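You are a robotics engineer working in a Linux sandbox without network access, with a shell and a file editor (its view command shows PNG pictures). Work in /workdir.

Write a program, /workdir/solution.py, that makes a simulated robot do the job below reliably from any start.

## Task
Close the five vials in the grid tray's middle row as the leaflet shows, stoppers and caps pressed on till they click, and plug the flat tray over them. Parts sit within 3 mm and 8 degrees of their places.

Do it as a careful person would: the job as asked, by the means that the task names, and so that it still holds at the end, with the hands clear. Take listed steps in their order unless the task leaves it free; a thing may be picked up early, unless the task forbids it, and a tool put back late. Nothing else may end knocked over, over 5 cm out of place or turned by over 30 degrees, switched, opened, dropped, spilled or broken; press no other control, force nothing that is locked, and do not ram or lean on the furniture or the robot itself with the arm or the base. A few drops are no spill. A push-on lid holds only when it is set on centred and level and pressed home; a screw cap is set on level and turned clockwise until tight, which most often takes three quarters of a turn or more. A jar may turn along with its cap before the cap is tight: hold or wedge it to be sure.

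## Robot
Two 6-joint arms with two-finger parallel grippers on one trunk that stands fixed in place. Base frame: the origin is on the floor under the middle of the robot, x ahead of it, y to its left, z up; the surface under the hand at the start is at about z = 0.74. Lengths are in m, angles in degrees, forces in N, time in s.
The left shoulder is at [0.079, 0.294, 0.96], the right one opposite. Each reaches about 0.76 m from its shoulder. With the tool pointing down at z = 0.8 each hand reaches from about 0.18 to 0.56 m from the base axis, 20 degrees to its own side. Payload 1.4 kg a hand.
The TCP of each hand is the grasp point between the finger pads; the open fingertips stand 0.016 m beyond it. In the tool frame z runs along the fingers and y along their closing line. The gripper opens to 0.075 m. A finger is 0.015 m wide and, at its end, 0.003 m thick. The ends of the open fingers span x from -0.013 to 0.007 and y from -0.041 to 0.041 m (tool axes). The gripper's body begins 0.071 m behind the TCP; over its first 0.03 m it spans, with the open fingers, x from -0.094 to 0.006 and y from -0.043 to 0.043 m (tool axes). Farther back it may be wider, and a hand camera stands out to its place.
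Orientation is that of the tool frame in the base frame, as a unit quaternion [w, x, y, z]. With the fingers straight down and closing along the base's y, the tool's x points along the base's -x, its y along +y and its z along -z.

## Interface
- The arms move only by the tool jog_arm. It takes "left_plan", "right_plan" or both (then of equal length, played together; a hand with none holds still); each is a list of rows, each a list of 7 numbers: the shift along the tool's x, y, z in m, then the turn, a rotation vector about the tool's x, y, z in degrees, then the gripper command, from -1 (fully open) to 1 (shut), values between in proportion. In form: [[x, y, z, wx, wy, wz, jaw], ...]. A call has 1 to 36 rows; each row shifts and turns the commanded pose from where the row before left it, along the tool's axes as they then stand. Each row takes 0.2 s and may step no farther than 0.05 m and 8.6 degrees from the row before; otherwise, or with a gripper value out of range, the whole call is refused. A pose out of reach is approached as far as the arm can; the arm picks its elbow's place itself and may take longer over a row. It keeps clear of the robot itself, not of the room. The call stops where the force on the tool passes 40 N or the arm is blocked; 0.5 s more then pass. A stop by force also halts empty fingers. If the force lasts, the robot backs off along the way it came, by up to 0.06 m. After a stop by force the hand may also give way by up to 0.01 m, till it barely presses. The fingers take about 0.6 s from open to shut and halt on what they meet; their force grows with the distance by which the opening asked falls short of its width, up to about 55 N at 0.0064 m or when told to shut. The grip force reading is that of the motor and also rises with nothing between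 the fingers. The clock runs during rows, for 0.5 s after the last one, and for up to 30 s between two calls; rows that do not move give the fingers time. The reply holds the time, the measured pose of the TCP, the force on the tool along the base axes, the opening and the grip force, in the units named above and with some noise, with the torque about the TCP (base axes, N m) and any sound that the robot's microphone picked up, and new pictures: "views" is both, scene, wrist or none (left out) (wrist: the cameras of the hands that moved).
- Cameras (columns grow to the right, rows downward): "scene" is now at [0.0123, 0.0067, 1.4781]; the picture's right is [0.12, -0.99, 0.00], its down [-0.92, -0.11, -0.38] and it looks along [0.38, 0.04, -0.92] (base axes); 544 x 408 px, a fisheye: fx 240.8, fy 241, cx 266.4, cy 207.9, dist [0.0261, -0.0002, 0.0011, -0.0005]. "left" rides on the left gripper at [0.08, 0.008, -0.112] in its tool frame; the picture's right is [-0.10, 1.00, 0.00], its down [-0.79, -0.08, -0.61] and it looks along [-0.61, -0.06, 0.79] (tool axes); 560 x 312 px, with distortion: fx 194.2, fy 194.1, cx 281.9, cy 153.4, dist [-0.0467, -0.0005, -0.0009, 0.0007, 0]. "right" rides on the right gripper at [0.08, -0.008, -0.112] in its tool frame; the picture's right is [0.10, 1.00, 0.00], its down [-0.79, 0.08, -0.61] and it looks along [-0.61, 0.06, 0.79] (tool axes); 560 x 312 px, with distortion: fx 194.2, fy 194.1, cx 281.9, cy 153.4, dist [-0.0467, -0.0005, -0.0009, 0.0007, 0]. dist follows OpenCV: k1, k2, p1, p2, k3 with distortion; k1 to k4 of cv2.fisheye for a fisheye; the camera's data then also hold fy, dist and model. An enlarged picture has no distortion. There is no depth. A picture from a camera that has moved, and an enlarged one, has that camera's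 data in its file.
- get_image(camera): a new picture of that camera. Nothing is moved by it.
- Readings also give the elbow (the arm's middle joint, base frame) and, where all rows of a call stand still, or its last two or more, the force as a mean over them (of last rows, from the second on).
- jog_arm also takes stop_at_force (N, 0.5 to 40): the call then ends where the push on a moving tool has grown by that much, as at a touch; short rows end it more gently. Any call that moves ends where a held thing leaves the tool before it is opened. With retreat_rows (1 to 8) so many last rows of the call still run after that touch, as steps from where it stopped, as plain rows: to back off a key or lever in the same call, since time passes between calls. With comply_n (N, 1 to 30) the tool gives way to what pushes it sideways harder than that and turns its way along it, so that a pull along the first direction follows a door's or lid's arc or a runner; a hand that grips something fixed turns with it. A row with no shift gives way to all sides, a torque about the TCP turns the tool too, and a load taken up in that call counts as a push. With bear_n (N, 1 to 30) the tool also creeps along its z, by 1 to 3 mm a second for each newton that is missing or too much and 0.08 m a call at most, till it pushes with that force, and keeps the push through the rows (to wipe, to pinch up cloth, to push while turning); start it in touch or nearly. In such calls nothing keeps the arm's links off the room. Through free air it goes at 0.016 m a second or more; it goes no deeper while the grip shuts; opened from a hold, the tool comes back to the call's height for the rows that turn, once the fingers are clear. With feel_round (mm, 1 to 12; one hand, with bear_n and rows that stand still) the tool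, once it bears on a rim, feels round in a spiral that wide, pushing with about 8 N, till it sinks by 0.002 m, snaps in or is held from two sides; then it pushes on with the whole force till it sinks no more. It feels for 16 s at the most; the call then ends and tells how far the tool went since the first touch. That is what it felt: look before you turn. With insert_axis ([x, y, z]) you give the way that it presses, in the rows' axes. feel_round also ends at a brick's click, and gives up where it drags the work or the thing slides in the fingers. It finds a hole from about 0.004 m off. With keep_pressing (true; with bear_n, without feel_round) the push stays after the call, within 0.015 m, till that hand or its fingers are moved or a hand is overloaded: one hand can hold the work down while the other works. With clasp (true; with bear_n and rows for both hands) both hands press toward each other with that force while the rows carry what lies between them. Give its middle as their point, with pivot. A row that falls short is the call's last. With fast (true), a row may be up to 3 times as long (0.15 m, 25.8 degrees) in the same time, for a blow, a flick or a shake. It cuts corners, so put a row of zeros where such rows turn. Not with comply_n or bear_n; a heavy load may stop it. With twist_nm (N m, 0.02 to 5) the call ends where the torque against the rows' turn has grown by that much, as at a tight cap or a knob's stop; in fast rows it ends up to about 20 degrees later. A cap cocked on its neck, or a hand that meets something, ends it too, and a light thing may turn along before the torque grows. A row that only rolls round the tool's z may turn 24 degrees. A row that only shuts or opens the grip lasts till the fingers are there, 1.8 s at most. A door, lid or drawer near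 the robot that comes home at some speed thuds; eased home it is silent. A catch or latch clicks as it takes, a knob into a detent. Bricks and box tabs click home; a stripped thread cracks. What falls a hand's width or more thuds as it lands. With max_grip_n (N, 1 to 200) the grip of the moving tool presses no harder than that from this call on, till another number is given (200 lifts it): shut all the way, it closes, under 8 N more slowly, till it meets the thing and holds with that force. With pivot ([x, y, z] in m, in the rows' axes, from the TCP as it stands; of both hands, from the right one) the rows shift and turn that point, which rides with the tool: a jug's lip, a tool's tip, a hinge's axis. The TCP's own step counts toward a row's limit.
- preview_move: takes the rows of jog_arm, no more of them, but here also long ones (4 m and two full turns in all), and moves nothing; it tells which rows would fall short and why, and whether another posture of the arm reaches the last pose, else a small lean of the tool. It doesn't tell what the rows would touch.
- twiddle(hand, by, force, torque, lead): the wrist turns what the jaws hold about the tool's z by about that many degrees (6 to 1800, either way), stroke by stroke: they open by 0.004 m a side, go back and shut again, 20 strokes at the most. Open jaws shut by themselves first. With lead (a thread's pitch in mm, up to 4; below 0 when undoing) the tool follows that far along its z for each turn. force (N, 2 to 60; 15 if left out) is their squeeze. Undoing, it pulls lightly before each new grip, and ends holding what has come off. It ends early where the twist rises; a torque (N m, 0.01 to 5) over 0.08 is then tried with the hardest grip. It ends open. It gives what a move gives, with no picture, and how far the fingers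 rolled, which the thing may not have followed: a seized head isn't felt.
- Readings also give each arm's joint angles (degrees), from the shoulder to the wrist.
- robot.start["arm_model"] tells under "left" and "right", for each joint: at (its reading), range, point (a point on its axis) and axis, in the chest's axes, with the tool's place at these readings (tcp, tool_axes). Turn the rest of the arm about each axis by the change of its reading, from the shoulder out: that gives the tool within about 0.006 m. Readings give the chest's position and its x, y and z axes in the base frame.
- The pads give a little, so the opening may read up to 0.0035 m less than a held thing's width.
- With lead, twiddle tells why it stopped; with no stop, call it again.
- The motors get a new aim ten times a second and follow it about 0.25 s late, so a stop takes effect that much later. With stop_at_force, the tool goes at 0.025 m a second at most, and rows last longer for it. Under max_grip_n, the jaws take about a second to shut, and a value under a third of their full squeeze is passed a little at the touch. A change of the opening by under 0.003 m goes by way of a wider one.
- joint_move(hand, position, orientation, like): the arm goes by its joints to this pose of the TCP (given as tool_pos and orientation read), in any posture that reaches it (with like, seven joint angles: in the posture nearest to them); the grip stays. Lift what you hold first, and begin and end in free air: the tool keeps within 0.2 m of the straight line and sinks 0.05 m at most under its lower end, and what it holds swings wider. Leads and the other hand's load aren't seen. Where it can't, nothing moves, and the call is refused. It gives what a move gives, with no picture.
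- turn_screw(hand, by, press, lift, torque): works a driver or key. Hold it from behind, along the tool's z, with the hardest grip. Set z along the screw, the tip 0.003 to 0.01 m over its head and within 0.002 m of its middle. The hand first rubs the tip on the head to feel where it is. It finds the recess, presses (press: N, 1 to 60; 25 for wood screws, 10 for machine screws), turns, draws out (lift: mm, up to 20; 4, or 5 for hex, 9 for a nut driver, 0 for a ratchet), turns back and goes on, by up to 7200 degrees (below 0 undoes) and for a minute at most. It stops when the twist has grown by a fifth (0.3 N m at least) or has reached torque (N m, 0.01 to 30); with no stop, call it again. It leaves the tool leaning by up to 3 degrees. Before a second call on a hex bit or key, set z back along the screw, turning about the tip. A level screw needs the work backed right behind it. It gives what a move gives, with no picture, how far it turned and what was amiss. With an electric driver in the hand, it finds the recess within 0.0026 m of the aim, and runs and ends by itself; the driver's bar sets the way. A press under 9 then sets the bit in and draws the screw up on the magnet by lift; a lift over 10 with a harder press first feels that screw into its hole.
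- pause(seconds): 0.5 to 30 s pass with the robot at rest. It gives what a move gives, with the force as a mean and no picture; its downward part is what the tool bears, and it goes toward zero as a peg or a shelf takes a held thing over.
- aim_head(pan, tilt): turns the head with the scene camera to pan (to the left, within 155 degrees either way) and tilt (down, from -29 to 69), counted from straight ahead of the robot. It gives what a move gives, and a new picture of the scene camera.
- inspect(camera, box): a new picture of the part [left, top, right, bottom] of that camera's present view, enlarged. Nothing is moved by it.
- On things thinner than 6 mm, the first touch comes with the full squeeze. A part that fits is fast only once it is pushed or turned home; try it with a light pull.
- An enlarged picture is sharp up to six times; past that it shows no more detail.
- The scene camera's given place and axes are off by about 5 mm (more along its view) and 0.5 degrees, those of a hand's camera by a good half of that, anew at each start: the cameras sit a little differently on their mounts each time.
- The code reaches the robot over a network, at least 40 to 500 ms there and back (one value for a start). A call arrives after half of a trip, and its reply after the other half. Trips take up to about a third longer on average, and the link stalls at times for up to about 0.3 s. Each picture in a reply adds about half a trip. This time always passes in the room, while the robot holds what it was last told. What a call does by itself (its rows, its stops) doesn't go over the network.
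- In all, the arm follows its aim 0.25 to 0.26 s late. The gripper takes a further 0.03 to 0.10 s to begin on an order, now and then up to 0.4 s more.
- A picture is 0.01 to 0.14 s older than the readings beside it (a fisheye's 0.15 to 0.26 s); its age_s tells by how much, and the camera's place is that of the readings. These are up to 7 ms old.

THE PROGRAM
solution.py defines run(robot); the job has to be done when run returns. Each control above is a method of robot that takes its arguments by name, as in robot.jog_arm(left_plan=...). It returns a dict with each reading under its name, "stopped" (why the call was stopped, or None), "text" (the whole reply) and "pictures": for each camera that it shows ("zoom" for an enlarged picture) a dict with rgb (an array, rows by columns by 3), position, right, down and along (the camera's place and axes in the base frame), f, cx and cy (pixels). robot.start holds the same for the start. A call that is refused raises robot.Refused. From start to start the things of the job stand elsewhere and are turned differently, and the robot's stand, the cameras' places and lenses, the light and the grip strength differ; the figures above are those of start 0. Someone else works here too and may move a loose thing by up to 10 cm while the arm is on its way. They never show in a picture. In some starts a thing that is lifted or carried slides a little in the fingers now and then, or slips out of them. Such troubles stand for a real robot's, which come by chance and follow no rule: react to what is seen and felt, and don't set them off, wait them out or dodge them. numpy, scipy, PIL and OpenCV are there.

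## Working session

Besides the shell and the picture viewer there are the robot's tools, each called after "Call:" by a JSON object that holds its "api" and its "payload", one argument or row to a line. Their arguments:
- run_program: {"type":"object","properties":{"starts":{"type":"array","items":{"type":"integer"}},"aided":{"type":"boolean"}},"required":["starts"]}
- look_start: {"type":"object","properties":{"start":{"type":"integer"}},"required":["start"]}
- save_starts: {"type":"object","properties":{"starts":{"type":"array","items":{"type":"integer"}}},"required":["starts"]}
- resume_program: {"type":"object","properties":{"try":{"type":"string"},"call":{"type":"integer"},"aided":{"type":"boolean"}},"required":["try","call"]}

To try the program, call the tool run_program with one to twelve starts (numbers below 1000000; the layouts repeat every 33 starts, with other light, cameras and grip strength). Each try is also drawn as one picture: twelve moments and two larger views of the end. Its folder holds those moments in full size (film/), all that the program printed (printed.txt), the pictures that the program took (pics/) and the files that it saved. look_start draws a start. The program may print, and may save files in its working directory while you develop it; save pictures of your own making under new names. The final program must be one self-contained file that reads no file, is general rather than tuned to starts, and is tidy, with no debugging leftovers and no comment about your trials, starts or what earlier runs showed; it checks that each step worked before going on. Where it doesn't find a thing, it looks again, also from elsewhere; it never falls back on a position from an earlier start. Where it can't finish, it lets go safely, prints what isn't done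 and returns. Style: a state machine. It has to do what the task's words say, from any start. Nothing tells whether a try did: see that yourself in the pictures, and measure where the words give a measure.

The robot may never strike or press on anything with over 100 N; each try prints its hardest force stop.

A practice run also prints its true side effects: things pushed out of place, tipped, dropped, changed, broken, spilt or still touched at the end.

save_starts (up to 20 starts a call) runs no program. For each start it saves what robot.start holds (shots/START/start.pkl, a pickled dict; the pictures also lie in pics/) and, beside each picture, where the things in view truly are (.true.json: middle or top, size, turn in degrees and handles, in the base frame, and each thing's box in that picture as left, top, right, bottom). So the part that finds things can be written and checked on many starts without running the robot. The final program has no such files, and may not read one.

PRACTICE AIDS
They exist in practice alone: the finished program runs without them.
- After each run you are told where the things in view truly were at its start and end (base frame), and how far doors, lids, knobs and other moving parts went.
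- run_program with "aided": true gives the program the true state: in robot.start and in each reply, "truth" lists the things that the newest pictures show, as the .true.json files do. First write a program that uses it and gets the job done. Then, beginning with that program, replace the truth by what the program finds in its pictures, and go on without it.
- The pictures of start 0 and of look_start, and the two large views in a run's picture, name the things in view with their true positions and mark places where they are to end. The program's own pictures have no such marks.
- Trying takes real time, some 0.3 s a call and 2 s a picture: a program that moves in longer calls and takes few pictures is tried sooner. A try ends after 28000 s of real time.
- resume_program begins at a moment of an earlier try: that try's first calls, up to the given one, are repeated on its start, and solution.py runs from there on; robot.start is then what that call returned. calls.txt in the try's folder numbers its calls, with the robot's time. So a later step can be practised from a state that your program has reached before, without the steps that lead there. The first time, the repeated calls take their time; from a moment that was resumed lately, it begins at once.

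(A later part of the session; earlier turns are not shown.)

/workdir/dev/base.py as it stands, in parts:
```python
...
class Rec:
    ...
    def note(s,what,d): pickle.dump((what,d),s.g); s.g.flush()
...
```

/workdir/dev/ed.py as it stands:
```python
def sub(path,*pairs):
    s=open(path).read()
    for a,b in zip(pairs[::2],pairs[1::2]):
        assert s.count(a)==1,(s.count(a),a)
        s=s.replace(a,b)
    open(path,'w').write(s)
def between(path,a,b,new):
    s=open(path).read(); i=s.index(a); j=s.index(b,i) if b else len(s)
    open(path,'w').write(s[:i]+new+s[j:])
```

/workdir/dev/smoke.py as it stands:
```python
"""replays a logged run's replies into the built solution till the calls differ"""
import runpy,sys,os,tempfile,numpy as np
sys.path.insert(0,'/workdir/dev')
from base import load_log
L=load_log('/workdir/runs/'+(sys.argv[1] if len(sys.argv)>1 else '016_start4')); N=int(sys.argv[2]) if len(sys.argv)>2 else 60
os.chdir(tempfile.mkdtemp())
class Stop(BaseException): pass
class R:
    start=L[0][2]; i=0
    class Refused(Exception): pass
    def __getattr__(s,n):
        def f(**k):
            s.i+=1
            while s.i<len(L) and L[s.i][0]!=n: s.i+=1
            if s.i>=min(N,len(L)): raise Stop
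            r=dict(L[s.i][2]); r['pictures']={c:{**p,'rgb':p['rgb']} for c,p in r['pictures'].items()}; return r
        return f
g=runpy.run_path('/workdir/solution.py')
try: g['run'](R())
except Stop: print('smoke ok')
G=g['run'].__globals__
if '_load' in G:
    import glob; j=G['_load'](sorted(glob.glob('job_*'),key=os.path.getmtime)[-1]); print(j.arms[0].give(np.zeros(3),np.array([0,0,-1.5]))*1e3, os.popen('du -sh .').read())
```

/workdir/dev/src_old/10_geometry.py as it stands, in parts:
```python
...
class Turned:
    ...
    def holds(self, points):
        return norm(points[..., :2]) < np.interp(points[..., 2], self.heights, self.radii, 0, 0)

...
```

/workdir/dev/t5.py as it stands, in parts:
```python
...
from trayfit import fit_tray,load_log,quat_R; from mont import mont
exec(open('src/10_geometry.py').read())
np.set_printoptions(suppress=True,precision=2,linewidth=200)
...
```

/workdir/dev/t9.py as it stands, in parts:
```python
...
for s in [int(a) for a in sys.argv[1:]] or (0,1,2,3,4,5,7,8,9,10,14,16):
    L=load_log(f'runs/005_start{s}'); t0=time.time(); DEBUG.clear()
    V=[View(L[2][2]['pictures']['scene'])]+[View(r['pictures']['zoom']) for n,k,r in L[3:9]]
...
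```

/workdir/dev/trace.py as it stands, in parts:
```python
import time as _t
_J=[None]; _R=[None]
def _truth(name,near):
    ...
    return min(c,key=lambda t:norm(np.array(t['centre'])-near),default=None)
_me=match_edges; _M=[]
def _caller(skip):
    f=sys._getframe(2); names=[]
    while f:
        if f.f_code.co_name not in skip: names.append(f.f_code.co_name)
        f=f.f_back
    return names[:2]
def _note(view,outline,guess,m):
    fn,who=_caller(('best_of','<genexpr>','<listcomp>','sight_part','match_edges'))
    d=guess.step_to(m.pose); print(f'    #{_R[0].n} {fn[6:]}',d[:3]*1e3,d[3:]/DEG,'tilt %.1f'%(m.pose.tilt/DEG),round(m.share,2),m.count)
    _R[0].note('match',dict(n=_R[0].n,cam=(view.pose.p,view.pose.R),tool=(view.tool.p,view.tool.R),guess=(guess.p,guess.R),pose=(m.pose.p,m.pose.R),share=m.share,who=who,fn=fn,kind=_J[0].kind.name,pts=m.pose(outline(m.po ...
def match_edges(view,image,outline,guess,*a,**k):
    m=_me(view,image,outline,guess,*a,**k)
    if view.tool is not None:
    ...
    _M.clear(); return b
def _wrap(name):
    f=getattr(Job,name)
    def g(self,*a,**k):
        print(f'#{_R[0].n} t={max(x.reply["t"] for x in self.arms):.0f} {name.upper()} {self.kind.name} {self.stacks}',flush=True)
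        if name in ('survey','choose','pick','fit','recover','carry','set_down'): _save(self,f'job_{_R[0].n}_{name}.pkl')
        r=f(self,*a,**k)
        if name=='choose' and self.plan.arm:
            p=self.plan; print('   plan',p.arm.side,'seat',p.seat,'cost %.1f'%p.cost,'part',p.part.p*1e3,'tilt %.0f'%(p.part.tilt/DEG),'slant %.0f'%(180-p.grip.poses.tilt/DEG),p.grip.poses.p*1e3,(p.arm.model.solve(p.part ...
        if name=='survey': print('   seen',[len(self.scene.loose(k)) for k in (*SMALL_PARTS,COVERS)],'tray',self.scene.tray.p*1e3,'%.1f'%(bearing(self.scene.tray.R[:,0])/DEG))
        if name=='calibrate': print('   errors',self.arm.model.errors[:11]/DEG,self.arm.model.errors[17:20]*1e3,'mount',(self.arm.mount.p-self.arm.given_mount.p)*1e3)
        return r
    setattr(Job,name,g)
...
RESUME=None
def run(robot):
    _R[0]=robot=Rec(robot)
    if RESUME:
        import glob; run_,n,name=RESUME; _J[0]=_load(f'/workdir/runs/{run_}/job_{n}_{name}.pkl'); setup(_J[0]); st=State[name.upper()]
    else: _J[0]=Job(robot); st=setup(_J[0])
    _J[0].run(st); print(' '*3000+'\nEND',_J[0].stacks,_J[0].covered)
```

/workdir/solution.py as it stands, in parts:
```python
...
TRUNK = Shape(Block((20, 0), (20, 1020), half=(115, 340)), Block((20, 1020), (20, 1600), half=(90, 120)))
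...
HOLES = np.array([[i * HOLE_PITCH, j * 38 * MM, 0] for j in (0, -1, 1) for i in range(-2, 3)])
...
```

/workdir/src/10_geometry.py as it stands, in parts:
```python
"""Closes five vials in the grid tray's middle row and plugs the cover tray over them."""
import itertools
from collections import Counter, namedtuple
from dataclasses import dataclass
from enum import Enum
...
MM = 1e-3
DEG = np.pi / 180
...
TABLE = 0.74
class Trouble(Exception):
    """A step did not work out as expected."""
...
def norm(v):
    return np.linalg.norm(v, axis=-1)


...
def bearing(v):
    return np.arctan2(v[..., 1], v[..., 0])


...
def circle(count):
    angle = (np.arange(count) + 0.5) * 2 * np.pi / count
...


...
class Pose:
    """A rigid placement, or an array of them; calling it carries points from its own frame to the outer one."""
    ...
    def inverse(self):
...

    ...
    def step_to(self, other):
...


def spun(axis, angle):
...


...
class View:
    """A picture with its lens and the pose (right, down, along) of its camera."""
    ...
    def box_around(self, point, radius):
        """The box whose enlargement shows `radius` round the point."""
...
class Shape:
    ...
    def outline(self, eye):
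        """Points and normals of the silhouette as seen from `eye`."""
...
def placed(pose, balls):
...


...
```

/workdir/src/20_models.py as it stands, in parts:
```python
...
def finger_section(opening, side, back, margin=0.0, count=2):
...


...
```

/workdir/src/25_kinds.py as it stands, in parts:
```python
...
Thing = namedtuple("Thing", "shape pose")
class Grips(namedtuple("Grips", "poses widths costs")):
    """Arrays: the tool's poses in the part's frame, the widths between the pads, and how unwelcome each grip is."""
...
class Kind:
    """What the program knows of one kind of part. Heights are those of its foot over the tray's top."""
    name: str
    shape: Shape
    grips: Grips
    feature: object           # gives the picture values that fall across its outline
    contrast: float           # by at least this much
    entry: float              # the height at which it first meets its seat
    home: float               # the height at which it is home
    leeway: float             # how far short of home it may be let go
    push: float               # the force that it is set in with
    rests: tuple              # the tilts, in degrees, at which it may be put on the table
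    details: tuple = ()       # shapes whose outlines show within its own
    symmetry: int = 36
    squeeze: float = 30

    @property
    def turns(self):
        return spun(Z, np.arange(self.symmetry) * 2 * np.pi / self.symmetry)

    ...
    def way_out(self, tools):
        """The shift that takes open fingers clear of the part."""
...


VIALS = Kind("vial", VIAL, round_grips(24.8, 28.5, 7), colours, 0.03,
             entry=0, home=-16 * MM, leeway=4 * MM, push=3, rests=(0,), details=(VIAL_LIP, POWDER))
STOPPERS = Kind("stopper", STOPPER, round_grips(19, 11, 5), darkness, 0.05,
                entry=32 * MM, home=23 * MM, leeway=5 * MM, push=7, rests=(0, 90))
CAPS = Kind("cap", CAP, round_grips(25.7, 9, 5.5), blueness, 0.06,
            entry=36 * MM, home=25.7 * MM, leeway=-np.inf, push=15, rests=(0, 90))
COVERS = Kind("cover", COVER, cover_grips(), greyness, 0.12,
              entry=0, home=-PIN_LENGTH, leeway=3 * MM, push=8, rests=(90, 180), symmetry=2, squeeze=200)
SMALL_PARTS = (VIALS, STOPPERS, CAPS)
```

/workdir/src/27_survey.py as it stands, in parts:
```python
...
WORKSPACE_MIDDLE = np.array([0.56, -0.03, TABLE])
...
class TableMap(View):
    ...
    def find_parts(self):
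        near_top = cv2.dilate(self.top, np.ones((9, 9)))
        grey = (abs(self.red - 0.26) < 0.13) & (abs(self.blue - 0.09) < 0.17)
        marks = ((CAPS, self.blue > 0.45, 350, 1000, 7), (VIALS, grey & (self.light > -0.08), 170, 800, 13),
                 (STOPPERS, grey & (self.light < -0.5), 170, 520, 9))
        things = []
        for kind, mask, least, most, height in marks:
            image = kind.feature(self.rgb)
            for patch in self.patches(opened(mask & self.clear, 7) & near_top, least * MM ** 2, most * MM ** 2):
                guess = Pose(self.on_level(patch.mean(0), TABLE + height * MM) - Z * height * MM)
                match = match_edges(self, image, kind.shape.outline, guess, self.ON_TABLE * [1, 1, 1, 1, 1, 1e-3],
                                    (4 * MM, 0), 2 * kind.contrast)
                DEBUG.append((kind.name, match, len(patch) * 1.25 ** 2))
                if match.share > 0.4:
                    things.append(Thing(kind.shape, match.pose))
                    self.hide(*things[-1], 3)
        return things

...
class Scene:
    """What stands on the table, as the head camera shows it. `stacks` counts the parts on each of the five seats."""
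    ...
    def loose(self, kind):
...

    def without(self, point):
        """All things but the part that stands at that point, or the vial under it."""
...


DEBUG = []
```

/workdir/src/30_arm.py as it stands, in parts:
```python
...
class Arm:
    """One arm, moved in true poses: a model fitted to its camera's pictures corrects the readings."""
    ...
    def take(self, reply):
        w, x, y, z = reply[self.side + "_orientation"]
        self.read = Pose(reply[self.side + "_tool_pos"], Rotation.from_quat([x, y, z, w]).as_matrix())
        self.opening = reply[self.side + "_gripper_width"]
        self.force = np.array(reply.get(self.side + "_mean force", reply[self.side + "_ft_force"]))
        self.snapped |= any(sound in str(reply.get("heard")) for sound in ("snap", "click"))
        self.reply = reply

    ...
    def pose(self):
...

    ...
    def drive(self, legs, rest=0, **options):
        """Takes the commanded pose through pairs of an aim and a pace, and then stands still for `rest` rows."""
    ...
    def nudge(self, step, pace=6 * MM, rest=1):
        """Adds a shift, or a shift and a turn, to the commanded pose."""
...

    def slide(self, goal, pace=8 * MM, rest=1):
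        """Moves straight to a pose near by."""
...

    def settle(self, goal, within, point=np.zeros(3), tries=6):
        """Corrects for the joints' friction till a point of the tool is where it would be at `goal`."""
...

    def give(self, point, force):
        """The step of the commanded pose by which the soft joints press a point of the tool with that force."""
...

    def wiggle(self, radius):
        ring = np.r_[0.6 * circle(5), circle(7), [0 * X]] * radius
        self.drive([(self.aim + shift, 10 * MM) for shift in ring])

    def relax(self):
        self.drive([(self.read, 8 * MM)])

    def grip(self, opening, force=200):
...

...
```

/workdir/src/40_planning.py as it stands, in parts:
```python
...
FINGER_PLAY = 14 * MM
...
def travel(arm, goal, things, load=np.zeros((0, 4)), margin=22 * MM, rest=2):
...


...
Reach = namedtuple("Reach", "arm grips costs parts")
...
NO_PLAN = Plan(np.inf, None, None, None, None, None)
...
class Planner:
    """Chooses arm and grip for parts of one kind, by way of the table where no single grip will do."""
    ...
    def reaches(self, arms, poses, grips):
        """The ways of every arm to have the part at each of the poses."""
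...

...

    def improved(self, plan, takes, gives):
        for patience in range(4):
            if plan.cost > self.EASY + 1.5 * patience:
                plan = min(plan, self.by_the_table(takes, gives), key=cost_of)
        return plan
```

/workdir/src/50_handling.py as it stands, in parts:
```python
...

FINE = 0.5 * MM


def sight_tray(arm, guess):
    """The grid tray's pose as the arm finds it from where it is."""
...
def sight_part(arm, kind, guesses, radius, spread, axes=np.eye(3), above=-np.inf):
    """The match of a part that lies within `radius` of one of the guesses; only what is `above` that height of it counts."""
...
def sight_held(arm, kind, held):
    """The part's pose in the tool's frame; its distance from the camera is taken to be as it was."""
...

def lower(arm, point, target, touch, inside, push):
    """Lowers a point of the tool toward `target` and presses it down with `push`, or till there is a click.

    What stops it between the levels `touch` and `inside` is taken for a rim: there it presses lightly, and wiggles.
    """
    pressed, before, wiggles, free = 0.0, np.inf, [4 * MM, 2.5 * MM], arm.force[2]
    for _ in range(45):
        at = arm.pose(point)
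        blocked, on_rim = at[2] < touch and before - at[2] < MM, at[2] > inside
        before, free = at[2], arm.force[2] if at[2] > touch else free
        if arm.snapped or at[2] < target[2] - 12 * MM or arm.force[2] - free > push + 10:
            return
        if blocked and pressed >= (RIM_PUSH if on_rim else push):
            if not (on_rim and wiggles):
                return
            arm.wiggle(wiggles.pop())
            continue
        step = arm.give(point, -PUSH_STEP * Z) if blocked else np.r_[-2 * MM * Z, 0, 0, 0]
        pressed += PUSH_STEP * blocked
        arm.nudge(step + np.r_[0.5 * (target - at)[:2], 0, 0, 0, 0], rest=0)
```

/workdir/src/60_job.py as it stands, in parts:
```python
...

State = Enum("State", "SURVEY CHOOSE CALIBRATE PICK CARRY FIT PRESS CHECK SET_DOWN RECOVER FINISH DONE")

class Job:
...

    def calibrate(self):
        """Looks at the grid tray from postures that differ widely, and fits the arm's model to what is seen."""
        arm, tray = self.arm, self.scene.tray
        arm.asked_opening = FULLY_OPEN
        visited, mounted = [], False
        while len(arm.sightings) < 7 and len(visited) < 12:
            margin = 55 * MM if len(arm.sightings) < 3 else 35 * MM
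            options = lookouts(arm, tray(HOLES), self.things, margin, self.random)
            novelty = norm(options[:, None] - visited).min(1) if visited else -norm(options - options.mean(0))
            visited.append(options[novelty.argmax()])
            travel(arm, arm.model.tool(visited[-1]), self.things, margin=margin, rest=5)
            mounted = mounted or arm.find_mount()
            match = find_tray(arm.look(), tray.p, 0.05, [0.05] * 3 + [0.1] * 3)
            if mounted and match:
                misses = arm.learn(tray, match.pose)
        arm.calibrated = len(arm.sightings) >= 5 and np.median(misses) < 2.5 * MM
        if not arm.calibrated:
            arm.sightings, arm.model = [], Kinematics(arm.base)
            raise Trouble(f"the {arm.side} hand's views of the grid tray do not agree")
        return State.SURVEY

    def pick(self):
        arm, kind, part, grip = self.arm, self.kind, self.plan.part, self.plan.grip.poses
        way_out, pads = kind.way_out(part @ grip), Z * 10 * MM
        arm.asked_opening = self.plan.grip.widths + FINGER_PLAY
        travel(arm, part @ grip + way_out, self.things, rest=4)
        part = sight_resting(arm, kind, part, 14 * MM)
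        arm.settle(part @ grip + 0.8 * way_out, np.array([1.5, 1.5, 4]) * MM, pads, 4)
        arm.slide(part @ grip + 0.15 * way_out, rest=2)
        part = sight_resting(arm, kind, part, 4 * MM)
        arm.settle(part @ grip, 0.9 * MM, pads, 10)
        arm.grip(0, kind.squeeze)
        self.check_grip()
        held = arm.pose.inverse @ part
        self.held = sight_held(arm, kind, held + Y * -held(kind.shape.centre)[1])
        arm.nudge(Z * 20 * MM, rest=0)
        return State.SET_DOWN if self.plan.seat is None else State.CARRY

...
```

```bash
cd /workdir && cat > /tmp/e.py <<'E'
import sys; sys.path.insert(0,'/workdir/dev')
from ed import *
sub('src/27_survey.py','''                DEBUG.append((kind.name, match, len(patch) * 1.25 ** 2))
                if match.share > 0.4:''','''                if match.share > 0.57:''','''


DEBUG = []''','')
between('src/50_handling.py','def lower(',None,'''def lower(arm, point, target, touch, push):
    """Lowers a point of the tool toward `target` till it presses with `push`, or till there is a click.

    Above the level `touch` it should be in free air, so the force that is read there is the joints' friction.
    """
    friction = 2.0
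    for _ in range(45):
        at = arm.pose(point)
        if at[2] > touch:
            friction = np.clip(arm.force[2], friction, 4)
        load = arm.force[2] - friction
        if arm.snapped or load > push + 3 * (at[2] > touch) or at[2] < target[2] - 12 * MM:
            return
        step = arm.give(point, -Z) if load > LIGHT_PUSH else np.r_[-2 * MM * Z, 0, 0, 0]
        arm.nudge(step + np.r_[0.5 * (target - at)[:2], 0, 0, 0, 0], rest=0)
''')
sub('src/50_handling.py','FINE = 0.5 * MM\n','FINE = 0.5 * MM\nLIGHT_PUSH = 3.0\n')
sub('src/30_arm.py','''    def wiggle(self, radius):
        ring = np.r_[0.6 * circle(5), circle(7), [0 * X]] * radius
        self.drive([(self.aim + shift, 10 * MM) for shift in ring])

    def relax(self):
        self.drive([(self.read, 8 * MM)])
''','''    def relax(self, rest=0):
        self.drive([(self.read, 12 * MM)], rest)
''','''        self.snapped |= any(sound in str(reply.get("heard")) for sound in ("snap", "click"))
''','''        for sound in re.findall("snap|click|pop", str(reply.get("heard"))):
            self.snapped = sound != "pop"
''')
sub('src/10_geometry.py','import itertools\nfrom collections import Counter, namedtuple','import itertools\nimport re\nfrom collections import namedtuple')
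sub('src/25_kinds.py','''    leeway: float             # how far short of home it may be let go
    push: float               # the force that it is set in with
''','''    leeway: float             # how far short of home it is surely in its seat
''','leeway=4 * MM, push=3,','leeway=5 * MM,','leeway=5 * MM, push=7,','leeway=5.5 * MM,','leeway=-np.inf, push=15,','leeway=2.5 * MM,','leeway=3 * MM, push=8,','leeway=4 * MM,')
between('src/60_job.py','State = Enum','    def calibrate(','''State = Enum("State", "SURVEY CHOOSE CALIBRATE PICK CARRY ALIGN INSERT PRESS CHECK SET_DOWN RECOVER FINISH DONE")


class Job:
    """Each state is the method of its name, which returns the next state. A Trouble leads to RECOVER."""
    PATIENCE = 8
    # Where to try again, in mm, along the camera's line of sight and across it.
    TRIAL_OFFSETS = ((0, 0), (0, 0), (-1.2, 0), (1.2, 0), (0, 1.2), (0, -1.2), (-2.4, 0), (2.4, 0))

    def __init__(self, robot):
        self.robot, self.random = robot, np.random.default_rng(1)
        self.arms = [Arm(robot, side) for side in ("left", "right")]
        self.stacks, self.covered = np.zeros(5, int), False
        self.scene, self.plan = None, NO_PLAN
        self.held = None              # the part's pose in the tool's frame
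        self.tray = None              # the grid tray's pose, as last seen
        self.home = None              # the part's final pose in the grid tray's frame
        self.unchecked = False        # a part has been let go in its seat, and not yet looked at
        self.attempts = self.troubles = 0

    def run(self, state=State.SURVEY):
        while state is not State.DONE:
            try:
                state = getattr(self, state.name.lower())()
            except (Trouble, self.robot.Refused) as trouble:
                print(f"{state.name.lower()}: {trouble}")
                self.troubles += 1
                state = State.RECOVER if self.troubles <= self.PATIENCE + 3 else State.FINISH

    @property
    def kind(self):
        return (*SMALL_PARTS, COVERS)[self.stacks.min()]

    @property
    def arm(self):
        return self.plan.arm

    @property
    def things(self):
        return self.scene.things if self.scene else [Thing(TRUNK, Pose())]

    @property
    def seat(self):
        return self.tray @ self.home

    @property
    def trial_offset(self):
        sight = spun(Z, bearing(self.seat.p - self.arm.pose(self.arm.mount.p)))
        return sight(np.r_[self.TRIAL_OFFSETS[self.attempts], 0] * MM)

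    def tool_over_seat(self, height):
        """The tool's pose that has the held part's foot at that height over the tray."""
        return self.seat @ self.held.inverse + Z * (height - self.kind.home)

    def park(self):
        for arm in self.arms:
            if self.held is not None and arm is self.arm:
                self.bring(arm.park)
            elif norm(arm.pose.p - arm.park.p) > 0.04:
                travel(arm, arm.park, self.things)

    def bring(self, tool):
        travel(self.arm, tool, self.things, placed(self.held, self.kind.shape.balls))
        self.check_grip()

    def check_grip(self):
        if not -5 * MM < self.arm.opening - self.plan.grip.widths < 3 * MM:
            self.held = None
            self.arm.grip(self.plan.grip.widths + FINGER_PLAY)
            raise Trouble(f"the {self.kind.name} is not in the grip")

    def sight_work(self):
        self.check_grip()
        self.tray = sight_tray(self.arm, self.tray)
        self.held = sight_held(self.arm, self.kind, self.held)

    def release(self):
        self.held = None
        self.arm.asked_opening = self.arm.opening + 10 * MM
        self.arm.relax(rest=3)
        self.arm.nudge(self.kind.way_out(self.arm.pose))

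    def survey(self):
        self.park()
        whole = View(self.robot.aim_head(pan=0, tilt=66)["pictures"]["scene"])
        boxes = [whole.box_around(WORKSPACE_MIDDLE + [x, y, 0], 0.21) for x in (-0.19, 0.12) for y in (0.36, 0.01, -0.34)]
        tiles = [View(self.robot.inspect(camera="scene", box=box)["pictures"]["zoom"]) for box in boxes]
        self.scene = Scene([whole] + tiles, self.stacks)
        return State.CHOOSE

    def choose(self):
        kind, self.tray = self.kind, self.scene.tray
        seats = {seat: self.tray @ Pose(HOLES[seat] + Z * kind.home) for seat in np.flatnonzero(self.stacks == self.stacks.min())}
        planner = Planner(self.scene, kind, self.random, 0.5 * self.troubles)
        if self.held is not None:
            plan = planner.put_away(self.arms, self.plan, self.held, seats)
        elif self.covered or self.troubles > self.PATIENCE or kind is COVERS:
            return State.FINISH
        elif self.scene.loose(kind):
            plan = planner.choose(self.arms, self.scene.loose(kind), seats)
        else:
            raise Trouble(f"no {kind.name} is to be seen")
        if not np.isfinite(plan.cost):
            raise Trouble(f"no way is found to move the {kind.name}")
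        self.plan, self.home = plan, self.tray.inverse @ plan.target
        if self.held is not None:
            return State.SET_DOWN
        return State.PICK if self.arm.calibrated else State.CALIBRATE

''')
between('src/60_job.py','        arm.nudge(Z * 20 * MM, rest=0)','def run(robot)','''        self.scene.things = self.scene.without(self.plan.part.p)
        arm.nudge(Z * 20 * MM, rest=0)
        return State.SET_DOWN if self.plan.seat is None else State.CARRY

    def carry(self):
        self.bring(self.tool_over_seat(55 * MM))
        self.tray = sight_tray(self.arm, self.tray)
        if norm(self.seat.p - self.plan.target.p) > 15 * MM:
            raise Trouble("the grid tray has been moved")
        self.attempts, self.arm.snapped = 0, False
        return State.ALIGN

    def align(self):
        arm, kind = self.arm, self.kind
        arm.slide(self.tool_over_seat(kind.entry + 8 * MM), rest=3)
        self.sight_work()
        if self.attempts == len(self.TRIAL_OFFSETS):
            raise Trouble(f"the {kind.name} does not go home")
        if norm(self.held.inverse.step_to(self.plan.grip.poses)[3:]) > 12 * DEG:
            raise Trouble(f"the {kind.name} has turned in the fingers")
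        above = self.tool_over_seat(kind.entry + 6 * MM) + self.trial_offset
        arm.settle(above, np.array([0.8, 0.8, 2.5]) * MM, self.held.p)
        self.tray = sight_tray(arm, self.tray)
        return State.INSERT

    def insert(self):
        """Sets the part in lightly. Only a cap that is seen to be on is then pressed while it is held."""
        arm, kind = self.arm, self.kind
        rim = self.seat.p[2] + kind.entry - kind.home
        lower(arm, self.held.p, self.seat.p + self.trial_offset, rim + MM, LIGHT_PUSH + 0.6 * self.attempts)
        self.sight_work()
        part = self.seat.inverse @ arm.pose @ self.held
        inside = part.p[2] < kind.leeway and part.tilt < 7 * DEG
        if inside and kind is CAPS:
            lower(arm, self.held.p, arm.pose(self.held.p), np.inf, 14)
        if not (arm.snapped or inside and kind is not CAPS):
            arm.relax()
            self.attempts += 1
            return State.ALIGN
        self.unchecked, self.attempts = True, 0
        self.release()
        return State.CHECK if arm.snapped or kind is VIALS else State.PRESS

    def press(self):
        """Presses on the part's middle with the fingertips."""
        arm, kind = self.arm, self.kind
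        arm.grip(4 * MM)
        self.tray = sight_tray(arm, self.tray)
        tips = finger_section(0, 0, 0)
        tip, top = tips[arm.pose(tips)[:, 2].argmin()], self.seat(Z * kind.shape.height)
        above = arm.pose + (top + 10 * MM * Z - arm.pose(tip))
        arm.slide(above)
        arm.settle(above, np.array([1, 1, 3]) * MM, tip)
        self.attempts += 1
        lower(arm, tip, top, top[2] + 5 * MM, 6 + 4 * self.attempts)
        arm.relax()
        arm.asked_opening = self.plan.grip.widths + FINGER_PLAY
        arm.nudge(30 * MM * Z, rest=2)
        return State.CHECK

    def check(self):
        """Counts the part once it has clicked or is seen to be home, and is not seen to be askew."""
        arm, kind = self.arm, self.kind
        for step in np.array([[0, 0, 0], [0, 0, 25], [-15, 0, 20]]) * MM:
            arm.nudge(step)
            self.tray = sight_tray(arm, self.tray)
            miss = sight_seated(arm, kind, self.seat)
            if miss is not None:
                break
        clicked = arm.snapped or kind is VIALS
        if miss is not None and not (clicked and miss < 3 * MM) and self.attempts < 3:
            return State.PRESS
        self.unchecked = False
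        if not (arm.snapped or miss is not None and miss < 3 * MM):
            raise Trouble(f"the {kind.name} is not in its seat")
        self.stacks[self.plan.seat] += 1
        self.troubles = 0
        return State.SURVEY

    def set_down(self):
        arm, tool = self.arm, self.plan.target @ self.held.inverse
        self.bring(tool + 20 * MM * Z)
        arm.settle(tool + 12 * MM * Z, 3 * MM)
        lower(arm, np.zeros(3), tool.p, tool.p[2] + 5 * MM, LIGHT_PUSH)
        self.release()
        return State.SURVEY

    def recover(self):
        """Takes the load off the hand and lifts it out of whatever it is in."""
        arm = self.arm
        if arm and arm.pose.p[2] < TABLE + 0.12:
            arm.relax()
            arm.nudge(30 * MM * Z)
        return State.CHECK if self.unchecked else State.SURVEY

    def finish(self):
        self.park()
        print(self.stacks)
        return State.DONE


''')
sub('src/50_handling.py','def lower(','''def sight_seated(arm, kind, seat):
    """How far the part is from home, or None if it is not to be seen there."""
    hidden = kind.entry - kind.home if kind in (VIALS, STOPPERS) else 0
    match = sight_part(arm, kind, seat[None], 6 * MM, [0.003, 0.003, 0.015, 0.05, 0.05, 1e-4], above=hidden - MM)
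    return norm(match.pose(kind.shape.centre) - seat(kind.shape.centre)) if match.share > 0.4 else None


def lower(''')
sub('src/40_planning.py','''    def improved(''','''    def put_away(self, arms, plan, held, seats):
        """Where to set down the part that an arm holds."""
        grips = Grips(held.inverse[None], np.array([plan.grip.widths]), np.zeros(1))
        takes = [Reach(plan.arm, grips, np.zeros(1), (plan.arm.pose @ held)[None])]
        return self.improved(NO_PLAN, takes, self.reaches(arms, list(seats.values())[:1], self.kind.grips)[0])

    def improved(''')
between('dev/trace.py','_me=match_edges','def _wrap','''_me=match_edges
def match_edges(view,image,outline,guess,*a,**k):
    m=_me(view,image,outline,guess,*a,**k); f=sys._getframe(1); names=[]
    if view.tool is None or f.f_code.co_name=='find_tray': return m
    guess=f.f_locals['guesses'][0] if 'guesses' in f.f_locals else guess
    while f:
        if f.f_code.co_name not in ('best_of','<genexpr>','<listcomp>','sight_part','sight_work'): names.append(f.f_code.co_name)
        f=f.f_back
    fn,who=names[:2]; d=guess.step_to(m.pose)
    print(f'    #{_R[0].n} {fn[6:]}',d[:3]*1e3,d[3:]/DEG,'tilt %.1f'%(m.pose.tilt/DEG),round(m.share,2),m.count)
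    _R[0].note('match',dict(n=_R[0].n,cam=(view.pose.p,view.pose.R),tool=(view.tool.p,view.tool.R),guess=(guess.p,guess.R),pose=(m.pose.p,m.pose.R),share=m.share,who=who,fn=fn,kind=_J[0].kind.name,pts=m.pose(outline(m.pose.inverse(view.pose.p))[0]),clear=np.packbits(view.clear)))
    return m
''')
sub('dev/trace.py',"'fit','recover','carry','set_down'","'align','recover','carry','set_down','press'","""        r=f(self,*a,**k)
""","""        _C[name]=_C.get(name,0)+1
        try: r=f(self,*a,**k)
        except Trouble as t: _T.append(f'#{_R[0].n} {name}: {t}'); raise
""","_J=[None]; _R=[None]","_J=[None]; _R=[None]; _C={}; _T=[]","_J[0].covered)","_J[0].covered,{k:v for k,v in _C.items() if k in ('pick','insert','press','set_down')},*_T[:8],sep='; ')")
E
python3 /tmp/e.py && sed -i 's/DEBUG.clear()/pass/; s/,{k.name.*SMALL_PARTS})$/)/' dev/t9.py && dev/build.sh dev/trace.py && python3 dev/smoke.py 016_start4 120 | cut -c1-200 | tail -22
```

```text
#27 t=74 SURVEY vial [0 0 0 0 0]
   seen [5, 5, 5, 1] tray [533.4  63.3 768. ] 93.4
#35 t=81 CHOOSE vial [0 0 0 0 0]
   plan left seat 3 cost 1.5 part [422.6 353.1 740. ] tilt 0 slant 20 [-4.2  0.  38.8] [ 10.  29.  26.  27. -17.  66.] [-24.  51. -15.  33.   0.   0.]
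#35 t=81 PICK vial [0 0 0 0 0]
    #37 resting [-0.7 -3.2 -2. ] [ 0.5  0.1 -0. ] tilt 0.5 0.82 293
    #41 resting [-0.1 -0.4  0.2] [-0.1 -0.   0. ] tilt 0.4 0.88 323
    #44 held [-0.8  0.4  0.1] [-0.4 -0.3  0. ] tilt 0.2 0.87 251
#45 t=100 CARRY vial [0 0 0 0 0]
    #47 tray [ 0.4  1.9 -1.1] [ 0.1 -0.1  0.1] tilt 0.2 0.92 268
#47 t=106 ALIGN vial [0 0 0 0 0]
    #49 tray [-0.2 -0.7 -0.1] [ 0.1  0.1 -0. ] tilt 0.3 0.9 248
    #50 held [-0.   0.1  0.2] [-0.  -0.2  0. ] tilt 0.7 0.81 233
    #53 tray [-0.7 -0.9 -1.1] [-0.   0.1 -0.1] tilt 0.2 0.89 230
#53 t=111 INSERT vial [0 0 0 0 0]
    lower (0.8 1.6 0.9|3) (3.4 1.5 2.4|2) (1.7 1.0 39.0|-4) (-548.9 185.7 211.1|2) (-119.5 268.2 26.2|2) (-119.0 267.2 24.3|3) (-120.6 268.9 -5.2|2) (-119.6 268.8 -7.9|3) (-121.7 268.6 -12.4|2) turn 3
insert: the vial is not in the grip
#64 t=152 RECOVER vial [0 0 0 0 0]
#68 t=163 SURVEY vial [0 0 0 0 0]
smoke ok
[-3.7  2.4 -6.7 12.7 20.1  0.1] 11M	.
```

Call:
{"api": "run_program", "payload": {
  "starts": [1,3,5,7,10,14,16],
  "aided": true
}}

```text
start 1: the program ran to its end; ended at 1283 s after 992 calls; force stops 0; side effects: none; picture: runs/019_start1/film.png
truly, at the start (base frame, m): long white grid tray middle [0.569, -0.024, 0.754], turned -90.0 degrees; powder vial middle [0.621, 0.235, 0.764], turned -11.0 degrees; powder vial middle [0.395, 0.147, 0.764], turned -109.0 degrees; powder vial middle [0.654, 0.302, 0.764], turned 175.0 degrees; powder vial middle [0.421, -0.058, 0.764], turned 81.0 degrees; powder vial middle [0.438, 0.307, 0.764], turned 167.0 degrees; flat white cover tray middle [0.637, -0.34, 0.767], turned -166.0 degrees; long grey stopper middle [0.458, 0.005, 0.746], turned 61.0 degrees; blue vial cap middle [0.45, -0.128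, 0.747], turned 97.0 degrees; long grey stopper middle [0.47, 0.182, 0.746], turned -37.0 degrees; blue vial cap middle [0.707, -0.219, 0.747], turned 100.0 degrees; long grey stopper middle [0.369, 0.013, 0.746], turned 157.0 degrees; blue vial cap middle [0.443, 0.056, 0.747], turned -70.0 degrees; long grey stopper middle [0.475, -0.065, 0.746], turned -121.0 degrees; blue vial cap middle [0.439, -0.176, 0.747], turned -164.0 degrees; long grey stopper middle [0.577, 0.166, 0.746], turned -154.0 degrees
truly, at the end (base frame, m): long white grid tray middle [0.57, -0.086, 0.754], turned -89.0 degrees; powder vial middle [0.571, -0.129, 0.776], turned -40.0 degrees; powder vial middle [0.569, -0.042, 0.776], turned -106.0 degrees; powder vial middle [0.571, -0.085, 0.776], turned 176.0 degrees; powder vial middle [0.572, -0.173, 0.776], turned 1.0 degrees; powder vial middle [0.57, 0.002, 0.776], turned -169.0 degrees; flat white cover tray middle [0.637, -0.34, 0.767], turned -166.0 degrees; long grey stopper middle [0.571, -0.129, 0.798], turned 42.0 degrees; blue vial cap middle [0.571, -0.129, 0.8], turned -172.0 degrees; long grey stopper middle [0.569, -0.042, 0.798], turned -6.0 degrees; blue vial cap middle [0.707, -0.219, 0.747], turned 100.0 degrees; blue vial cap middle [0.571, -0.085, 0.8], turned -38.0 degrees; long grey stopper middle [0.571, -0.085, 0.798], turned -52.0 degrees; blue vial cap middle [0.572, -0.173, 0.8], turned -174.0 degrees; blue vial cap middle [0.57, 0.002, 0.8], turned 106.0 degrees; agar dish middle [0.425, -0.545, 0.746], turned 90.0 degrees
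                                                                                                                                                                                                                                                                                                                                                                                                                                                                                                                                                                                                                                                                                                                                                                                                                                                                                                                                                                                                                                                                                                                                                                                                                                                                                                                                                                                                                                                                                                                                                                                                                                                                                                                                                                                                                                                                                                                                                                                                                                                                                                                                   
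END; [3 3 3 2 3]; False; {'pick': 23, 'insert': 15, 'press': 5}; #26 calibrate: the right hand's views of the grid tray do not agree; #878 pick: the cap is not where it was seen; #891 pick: the cap is not where it was seen; #904 pick: the cap is not where it was seen; #917 pick: the cap is not where it was seen; #930 pick: the cap is not where it was seen; #943 pick: the cap is not where it was seen; #956 pick: the cap is not where it was seen

start 3: the program ran to its end; ended at 1377 s after 1051 calls; force stops 0; side effects: none; picture: runs/019_start3/film.png
truly, at the start (base frame, m): long white grid tray middle [0.596, 0.073, 0.754], turned -89.0 degrees; powder vial middle [0.459, 0.278, 0.764], turned 170.0 degrees; powder vial middle [0.382, 0.282, 0.764], turned 166.0 degrees; powder vial middle [0.357, 0.362, 0.764], turned -101.0 degrees; powder vial middle [0.395, 0.219, 0.764], turned -22.0 degrees; powder vial middle [0.416, 0.164, 0.764], turned -98.0 degrees; flat white cover tray middle [0.655, -0.204, 0.779], turned -130.0 degrees; long grey stopper middle [0.511, 0.354, 0.746], turned -132.0 degrees; blue vial cap middle [0.372, -0.166, 0.747], turned 119.0 degrees; long grey stopper middle [0.655, 0.264, 0.746], turned 69.0 degrees; blue vial cap middle [0.419, -0.079, 0.747], turned -61.0 degrees; long grey stopper middle [0.458, 0.03, 0.746], turned -51.0 degrees; blue vial cap middle [0.387, 0.099, 0.747], turned -133.0 degrees; long grey stopper middle [0.502, 0.205, 0.746], turned -3.0 degrees; blue vial cap middle [0.36, -0.035, 0.747], turned -59.0 degrees; long grey stopper middle [0.541, 0.277, 0.746], turned 154.0 degrees
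truly, at the end (base frame, m): long white grid tray middle [0.598, 0.072, 0.754], turned -88.0 degrees; powder vial middle [0.601, -0.016, 0.776], turned -163.0 degrees; powder vial middle [0.597, 0.115, 0.776], turned -123.0 degrees; powder vial middle [0.598, 0.072, 0.776], turned 47.0 degrees; powder vial middle [0.6, 0.028, 0.776], turned -141.0 degrees; flat white cover tray middle [0.655, -0.204, 0.779], turned -130.0 degrees; blue vial cap middle [0.6, 0.028, 0.8], turned 110.0 degrees; blue vial cap middle [0.598, 0.072, 0.8], turned -90.0 degrees; blue vial cap middle [0.601, -0.016, 0.8], turned -101.0 degrees; blue vial cap middle [0.597, 0.115, 0.8], turned -36.0 degrees; blue vial cap middle [0.596, 0.159, 0.8], turned 144.0 degrees; agar dish middle [0.425, -0.445, 0.746], turned 90.0 degrees; agar dish middle [0.425, -0.375, 0.746], turned 90.0 degrees; agar dish middle [0.5, -0.48, 0.746], turned 90.0 degrees
                                                                                                                                                                                                                                                                                                                                                                                                                                                                                                                                                                                                                                                                                                                                                                                                                                                                                                                                                                                                                                                                                                                                                                                                                                                                                                                                                                                                                                                                                                                 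                                                                                                                                                                                                                                                                                                                                                                                                                                                                                                                                                                                                                                                                                                                                                                                                                                                                                                                                                                                                                  
END; [3 3 3 3 3]; False; {'pick': 15, 'insert': 22, 'press': 5}

start 5: the program ran to its end; ended at 1281 s after 1055 calls; force stops 0; side effects: none; picture: runs/019_start5/film.png
truly, at the start (base frame, m): long white grid tray middle [0.478, 0.063, 0.754], turned -91.0 degrees; powder vial middle [0.293, 0.208, 0.764], turned -134.0 degrees; powder vial middle [0.252, 0.338, 0.764], turned -179.0 degrees; powder vial middle [0.285, 0.05, 0.764], turned -20.0 degrees; powder vial middle [0.357, 0.131, 0.764], turned -52.0 degrees; powder vial middle [0.363, 0.071, 0.764], turned -102.0 degrees; flat white cover tray middle [0.49, -0.225, 0.779], turned 0.0 degrees; long grey stopper middle [0.466, 0.233, 0.746], turned -77.0 degrees; blue vial cap middle [0.3, -0.1, 0.747], turned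 117.0 degrees; long grey stopper middle [0.512, 0.263, 0.746], turned -75.0 degrees; blue vial cap middle [0.244, -0.289, 0.747], turned 95.0 degrees; long grey stopper middle [0.242, 0.223, 0.746], turned 114.0 degrees; blue vial cap middle [0.252, 0.121, 0.747], turned 128.0 degrees; long grey stopper middle [0.428, 0.231, 0.746], turned -179.0 degrees; blue vial cap middle [0.281, -0.003, 0.747], turned -154.0 degrees; long grey stopper middle [0.359, 0.317, 0.746], turned -73.0 degrees
truly, at the end (base frame, m): long white grid tray middle [0.478, 0.062, 0.754], turned -91.0 degrees; powder vial middle [0.48, 0.15, 0.776], turned -123.0 degrees; powder vial middle [0.479, 0.106, 0.776], turned -13.0 degrees; flat white cover tray middle [0.49, -0.225, 0.779], turned 0.0 degrees; blue vial cap middle [0.479, 0.106, 0.8], turned 116.0 degrees; blue vial cap middle [0.48, 0.15, 0.8], turned 113.0 degrees; blue vial cap middle [0.476, -0.026, 0.8], turned 115.0 degrees; blue vial cap middle [0.478, 0.062, 0.8], turned -126.0 degrees; blue vial cap middle [0.477, 0.018, 0.8], turned 178.0 degrees; agar dish middle [0.325, -0.495, 0.746], turned 90.0 degrees; agar dish middle [0.325, -0.425, 0.746], turned 90.0 degrees; agar dish middle [0.4, -0.53, 0.746], turned 90.0 degrees; agar dish middle [0.4, -0.46, 0.746], turned 90.0 degrees; agar dish middle [0.4, -0.39, 0.746], turned 90.0 degrees; sampler base middle [0.463, -0.69, 0.756], turned -90.0 degrees; inlet cone middle [0.51, -0.5, 0.771], turned 90.0 degrees
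                                                                                                                                                                                                                                                                                                                                                                                                                                                                                                                                                                                                                                                                                                                                                                                                                                                                                                                                                                                                                                                                                                                                                                                                                                                                                                                                                                                                                                                                                                                                                                                                                                                                                                                                                                                                                                                                                                                                                                                                                                                                                                                                                                                                                                                                                                                                                                                            
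END; [3 3 3 3 3]; False; {'pick': 18, 'insert': 21, 'press': 5}; #552 pick: the stopper is not where it was seen; #693 pick: the stopper is not in the grip; #717 pick: the stopper is not in the grip

start 7: the program ran to its end; ended at 1219 s after 939 calls; force stops 0; side effects: none; picture: runs/019_start7/film.png
truly, at the start (base frame, m): long white grid tray middle [0.534, 0.081, 0.754], turned -93.0 degrees; powder vial middle [0.405, -0.026, 0.764], turned -21.0 degrees; powder vial middle [0.334, 0.331, 0.764], turned 2.0 degrees; powder vial middle [0.352, 0.193, 0.764], turned -71.0 degrees; powder vial middle [0.366, 0.259, 0.764], turned -57.0 degrees; powder vial middle [0.43, 0.2, 0.764], turned -47.0 degrees; flat white cover tray middle [0.55, -0.261, 0.774], turned -178.0 degrees; long grey stopper middle [0.298, 0.236, 0.746], turned -125.0 degrees; blue vial cap middle [0.311, -0.037, 0.747], turned -39.0 degrees; long grey stopper middle [0.372, 0.374, 0.746], turned 9.0 degrees; blue vial cap middle [0.279, 0.039, 0.747], turned 114.0 degrees; long grey stopper middle [0.442, 0.3, 0.746], turned -108.0 degrees; blue vial cap middle [0.303, -0.134, 0.747], turned 72.0 degrees; long grey stopper middle [0.29, 0.323, 0.746], turned -158.0 degrees; blue vial cap middle [0.295, 0.171, 0.747], turned 139.0 degrees; long grey stopper middle [0.585, 0.36, 0.746], turned -132.0 degrees
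truly, at the end (base frame, m): long white grid tray middle [0.534, 0.081, 0.754], turned -93.0 degrees; powder vial middle [0.533, 0.036, 0.776], turned 31.0 degrees; powder vial middle [0.535, 0.08, 0.776], turned 20.0 degrees; powder vial middle [0.53, -0.007, 0.776], turned -73.0 degrees; powder vial middle [0.537, 0.124, 0.776], turned -100.0 degrees; flat white cover tray middle [0.55, -0.261, 0.774], turned -178.0 degrees; long grey stopper middle [0.53, -0.007, 0.798], turned -112.0 degrees; blue vial cap middle [0.539, 0.169, 0.8], turned -1.0 degrees; blue vial cap middle [0.537, 0.124, 0.8], turned 160.0 degrees; blue vial cap middle [0.535, 0.08, 0.8], turned 69.0 degrees; blue vial cap middle [0.53, -0.007, 0.8], turned 145.0 degrees; blue vial cap middle [0.533, 0.036, 0.8], turned 179.0 degrees; agar dish middle [0.375, -0.445, 0.746], turned 90.0 degrees; agar dish middle [0.375, -0.375, 0.746], turned 90.0 degrees; agar dish middle [0.45, -0.48, 0.746], turned 90.0 degrees; agar dish middle [0.45, -0.41, 0.746], turned 90.0 degrees
                                                                                                                                                                                                                                                                                                                                                                                                                                                                                                                                                                                                                                                                                                                                                                                                                                                                                                                                                                                                                                                                                                                                                                                                                                                                                                                                                                                    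                                                                                                                                                                                                                                                                                                                                                                                                                                                                                                                                                                                                                                                                                                                                                                                                                                                                                                                                                                                                                                                                             
END; [3 3 3 3 3]; False; {'pick': 16, 'insert': 16, 'press': 5, 'set_down': 1}; #584 align: the stopper has turned in the fingers

start 10: the program ran to its end; ended at 1215 s after 1038 calls; force stops 0; side effects: none; picture: runs/019_start10/film.png
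truly, at the start (base frame, m): long white grid tray middle [0.64, -0.067, 0.754], turned -86.0 degrees; powder vial middle [0.654, 0.267, 0.764], turned 101.0 degrees; powder vial middle [0.663, 0.141, 0.764], turned 0.0 degrees; powder vial middle [0.437, -0.034, 0.764], turned 47.0 degrees; powder vial middle [0.413, 0.172, 0.764], turned 160.0 degrees; powder vial middle [0.456, -0.121, 0.764], turned -117.0 degrees; flat white cover tray middle [0.562, -0.35, 0.78], turned -14.0 degrees; long grey stopper middle [0.559, 0.211, 0.746], turned -129.0 degrees; blue vial cap middle [0.487, -0.218, 0.747], turned 77.0 degrees; long grey stopper middle [0.443, 0.049, 0.746], turned -146.0 degrees; blue vial cap middle [0.422, -0.457, 0.747], turned 67.0 degrees; long grey stopper middle [0.53, -0.175, 0.746], turned 90.0 degrees; blue vial cap middle [0.567, -0.248, 0.747], turned 72.0 degrees; long grey stopper middle [0.471, 0.14, 0.746], turned 165.0 degrees; blue vial cap middle [0.526, 0.011, 0.747], turned -84.0 degrees; long grey stopper middle [0.514, 0.054, 0.746], turned -158.0 degrees
truly, at the end (base frame, m): long white grid tray middle [0.64, -0.067, 0.754], turned -86.0 degrees; powder vial middle [0.635, 0.021, 0.776], turned 82.0 degrees; powder vial middle [0.637, -0.023, 0.776], turned 15.0 degrees; powder vial middle [0.647, -0.154, 0.776], turned 61.0 degrees; powder vial middle [0.643, -0.111, 0.776], turned 112.0 degrees; powder vial middle [0.64, -0.067, 0.776], turned -78.0 degrees; flat white cover tray middle [0.562, -0.35, 0.78], turned -14.0 degrees; blue vial cap middle [0.643, -0.111, 0.8], turned 106.0 degrees; long grey stopper middle [0.647, -0.154, 0.798], turned -126.0 degrees; blue vial cap middle [0.647, -0.154, 0.8], turned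 81.0 degrees; long grey stopper middle [0.643, -0.111, 0.798], turned 72.0 degrees; blue vial cap middle [0.637, -0.023, 0.8], turned 115.0 degrees; long grey stopper middle [0.64, -0.067, 0.798], turned 121.0 degrees; blue vial cap middle [0.635, 0.021, 0.8], turned -100.0 degrees; long grey stopper middle [0.637, -0.023, 0.798], turned 101.0 degrees; blue vial cap middle [0.64, -0.067, 0.8], turned -97.0 degrees
                                                                                                                                                                                                                                                                                                                                                                                                                                                                                                                                                                                                                                                                                                                                                                                                                                                                                                                                                                                                                                                                                                                                                                                                                                                                                                                                                                                                                                                                                                                                                                                                                                                                                                                                                                                                                                                                                                                                                                                                                                                             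                                                                                                                                                                                                                                                                                                                                                                                                                                                                      
END; [3 3 3 3 3]; False; {'pick': 15, 'insert': 21, 'press': 5}

start 14: the program ran to its end; ended at 1288 s after 939 calls; force stops 0; side effects: none; picture: runs/019_start14/film.png
truly, at the start (base frame, m): long white grid tray middle [0.593, -0.019, 0.754], turned -90.0 degrees; powder vial middle [0.43, 0.316, 0.764], turned 0.0 degrees; powder vial middle [0.583, 0.166, 0.764], turned 123.0 degrees; powder vial middle [0.342, 0.111, 0.764], turned 12.0 degrees; powder vial middle [0.436, 0.258, 0.764], turned 170.0 degrees; powder vial middle [0.373, -0.036, 0.764], turned 126.0 degrees; flat white cover tray middle [0.499, -0.271, 0.779], turned 5.0 degrees; long grey stopper middle [0.401, 0.098, 0.746], turned -106.0 degrees; blue vial cap middle [0.446, -0.008, 0.747], turned 145.0 degrees; long grey stopper middle [0.468, -0.154, 0.746], turned 4.0 degrees; blue vial cap middle [0.322, 0.04, 0.747], turned 51.0 degrees; long grey stopper middle [0.497, 0.036, 0.746], turned 49.0 degrees; blue vial cap middle [0.613, -0.366, 0.747], turned -129.0 degrees; long grey stopper middle [0.529, 0.234, 0.746], turned 127.0 degrees; blue vial cap middle [0.662, -0.192, 0.747], turned -11.0 degrees; long grey stopper middle [0.436, -0.079, 0.746], turned 4.0 degrees
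truly, at the end (base frame, m): long white grid tray middle [0.593, -0.019, 0.754], turned -90.0 degrees; powder vial middle [0.594, -0.018, 0.776], turned 30.0 degrees; powder vial middle [0.594, 0.025, 0.776], turned 169.0 degrees; powder vial middle [0.594, -0.062, 0.776], turned -78.0 degrees; powder vial middle [0.594, 0.069, 0.776], turned -131.0 degrees; powder vial middle [0.594, -0.106, 0.776], turned 43.0 degrees; flat white cover tray middle [0.499, -0.271, 0.779], turned 5.0 degrees; blue vial cap middle [0.594, 0.025, 0.8], turned 145.0 degrees; blue vial cap middle [0.594, -0.106, 0.8], turned 1.0 degrees; long grey stopper middle [0.594, -0.018, 0.798], turned 100.0 degrees; blue vial cap middle [0.594, -0.018, 0.8], turned -68.0 degrees; blue vial cap middle [0.594, -0.062, 0.8], turned 90.0 degrees; blue vial cap middle [0.594, 0.069, 0.8], turned 62.0 degrees; agar dish middle [0.425, -0.545, 0.746], turned 90.0 degrees; agar dish middle [0.425, -0.475, 0.746], turned 90.0 degrees; agar dish middle [0.5, -0.58, 0.746], turned 90.0 degrees
                                                                                                                                                                                                                                                                                                                                                                                                                                                                                                                                                                                                                                                                                                                                                                                                                                                                                                                                                                                                                                                                                                                                                                                                                                                                                                                                                                            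                                                                                                                                                                                                                                                                                                                                                                                                                                                                                                                                                                                                                                                                                                                                                                                                                                                                                                                                                                                                                                                                                                                                                       
END; [3 3 3 3 3]; False; {'pick': 15, 'insert': 17, 'press': 5}

start 16: the program ran to its end; ended at 1139 s after 934 calls; force stops 0; side effects: none; picture: runs/019_start16/film.png
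truly, at the start (base frame, m): long white grid tray middle [0.638, 0.008, 0.754], turned -84.0 degrees; powder vial middle [0.527, 0.244, 0.764], turned 41.0 degrees; powder vial middle [0.475, 0.182, 0.764], turned 165.0 degrees; powder vial middle [0.638, 0.183, 0.764], turned 146.0 degrees; powder vial middle [0.489, -0.03, 0.764], turned -87.0 degrees; powder vial middle [0.404, 0.225, 0.764], turned 26.0 degrees; flat white cover tray middle [0.685, -0.206, 0.767], turned 170.0 degrees; long grey stopper middle [0.465, 0.279, 0.746], turned -119.0 degrees; blue vial cap middle [0.527, 0.017, 0.747], turned 87.0 degrees; blue vial cap middle [0.417, -0.27, 0.747], turned 109.0 degrees; blue vial cap middle [0.394, -0.083, 0.747], turned -169.0 degrees; long grey stopper middle [0.435, -0.041, 0.746], turned 93.0 degrees; blue vial cap middle [0.473, 0.12, 0.747], turned -156.0 degrees; long grey stopper middle [0.429, -0.135, 0.746], turned -88.0 degrees; blue vial cap middle [0.387, 0.117, 0.747], turned 160.0 degrees
truly, at the end (base frame, m): long white grid tray middle [0.641, 0.007, 0.754], turned -84.0 degrees; powder vial middle [0.642, 0.007, 0.776], turned 57.0 degrees; powder vial middle [0.632, 0.095, 0.776], turned -145.0 degrees; powder vial middle [0.637, 0.051, 0.776], turned -163.0 degrees; powder vial middle [0.651, -0.081, 0.776], turned -133.0 degrees; powder vial middle [0.646, -0.036, 0.776], turned -29.0 degrees; flat white cover tray middle [0.685, -0.206, 0.767], turned 170.0 degrees; blue vial cap middle [0.642, 0.007, 0.8], turned 44.0 degrees; blue vial cap middle [0.646, -0.036, 0.8], turned 45.0 degrees; blue vial cap middle [0.637, 0.051, 0.8], turned 156.0 degrees; blue vial cap middle [0.632, 0.095, 0.8], turned 142.0 degrees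; blue vial cap middle [0.651, -0.081, 0.8], turned 177.0 degrees; agar dish middle [0.475, -0.545, 0.746], turned 90.0 degrees; agar dish middle [0.475, -0.475, 0.746], turned 90.0 degrees
                                                                                                                                                                                                                                                                                                                                                                                                                                                                                                                                                                                                                                                                                                                                                                                                                                                                                                                                                                                                                                                                                                                                                                                                                                                                                                                                                                                                                                                                                                                                                                                                                                                                                                                                                                                                                                                                                                                                                                                                                                                                                                                                                                                                                                                                                                  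                                                                                                                                                                                
END; [3 3 3 3 3]; False; {'pick': 16, 'insert': 16, 'press': 5}; #367 pick: the stopper is not where it was seen
```

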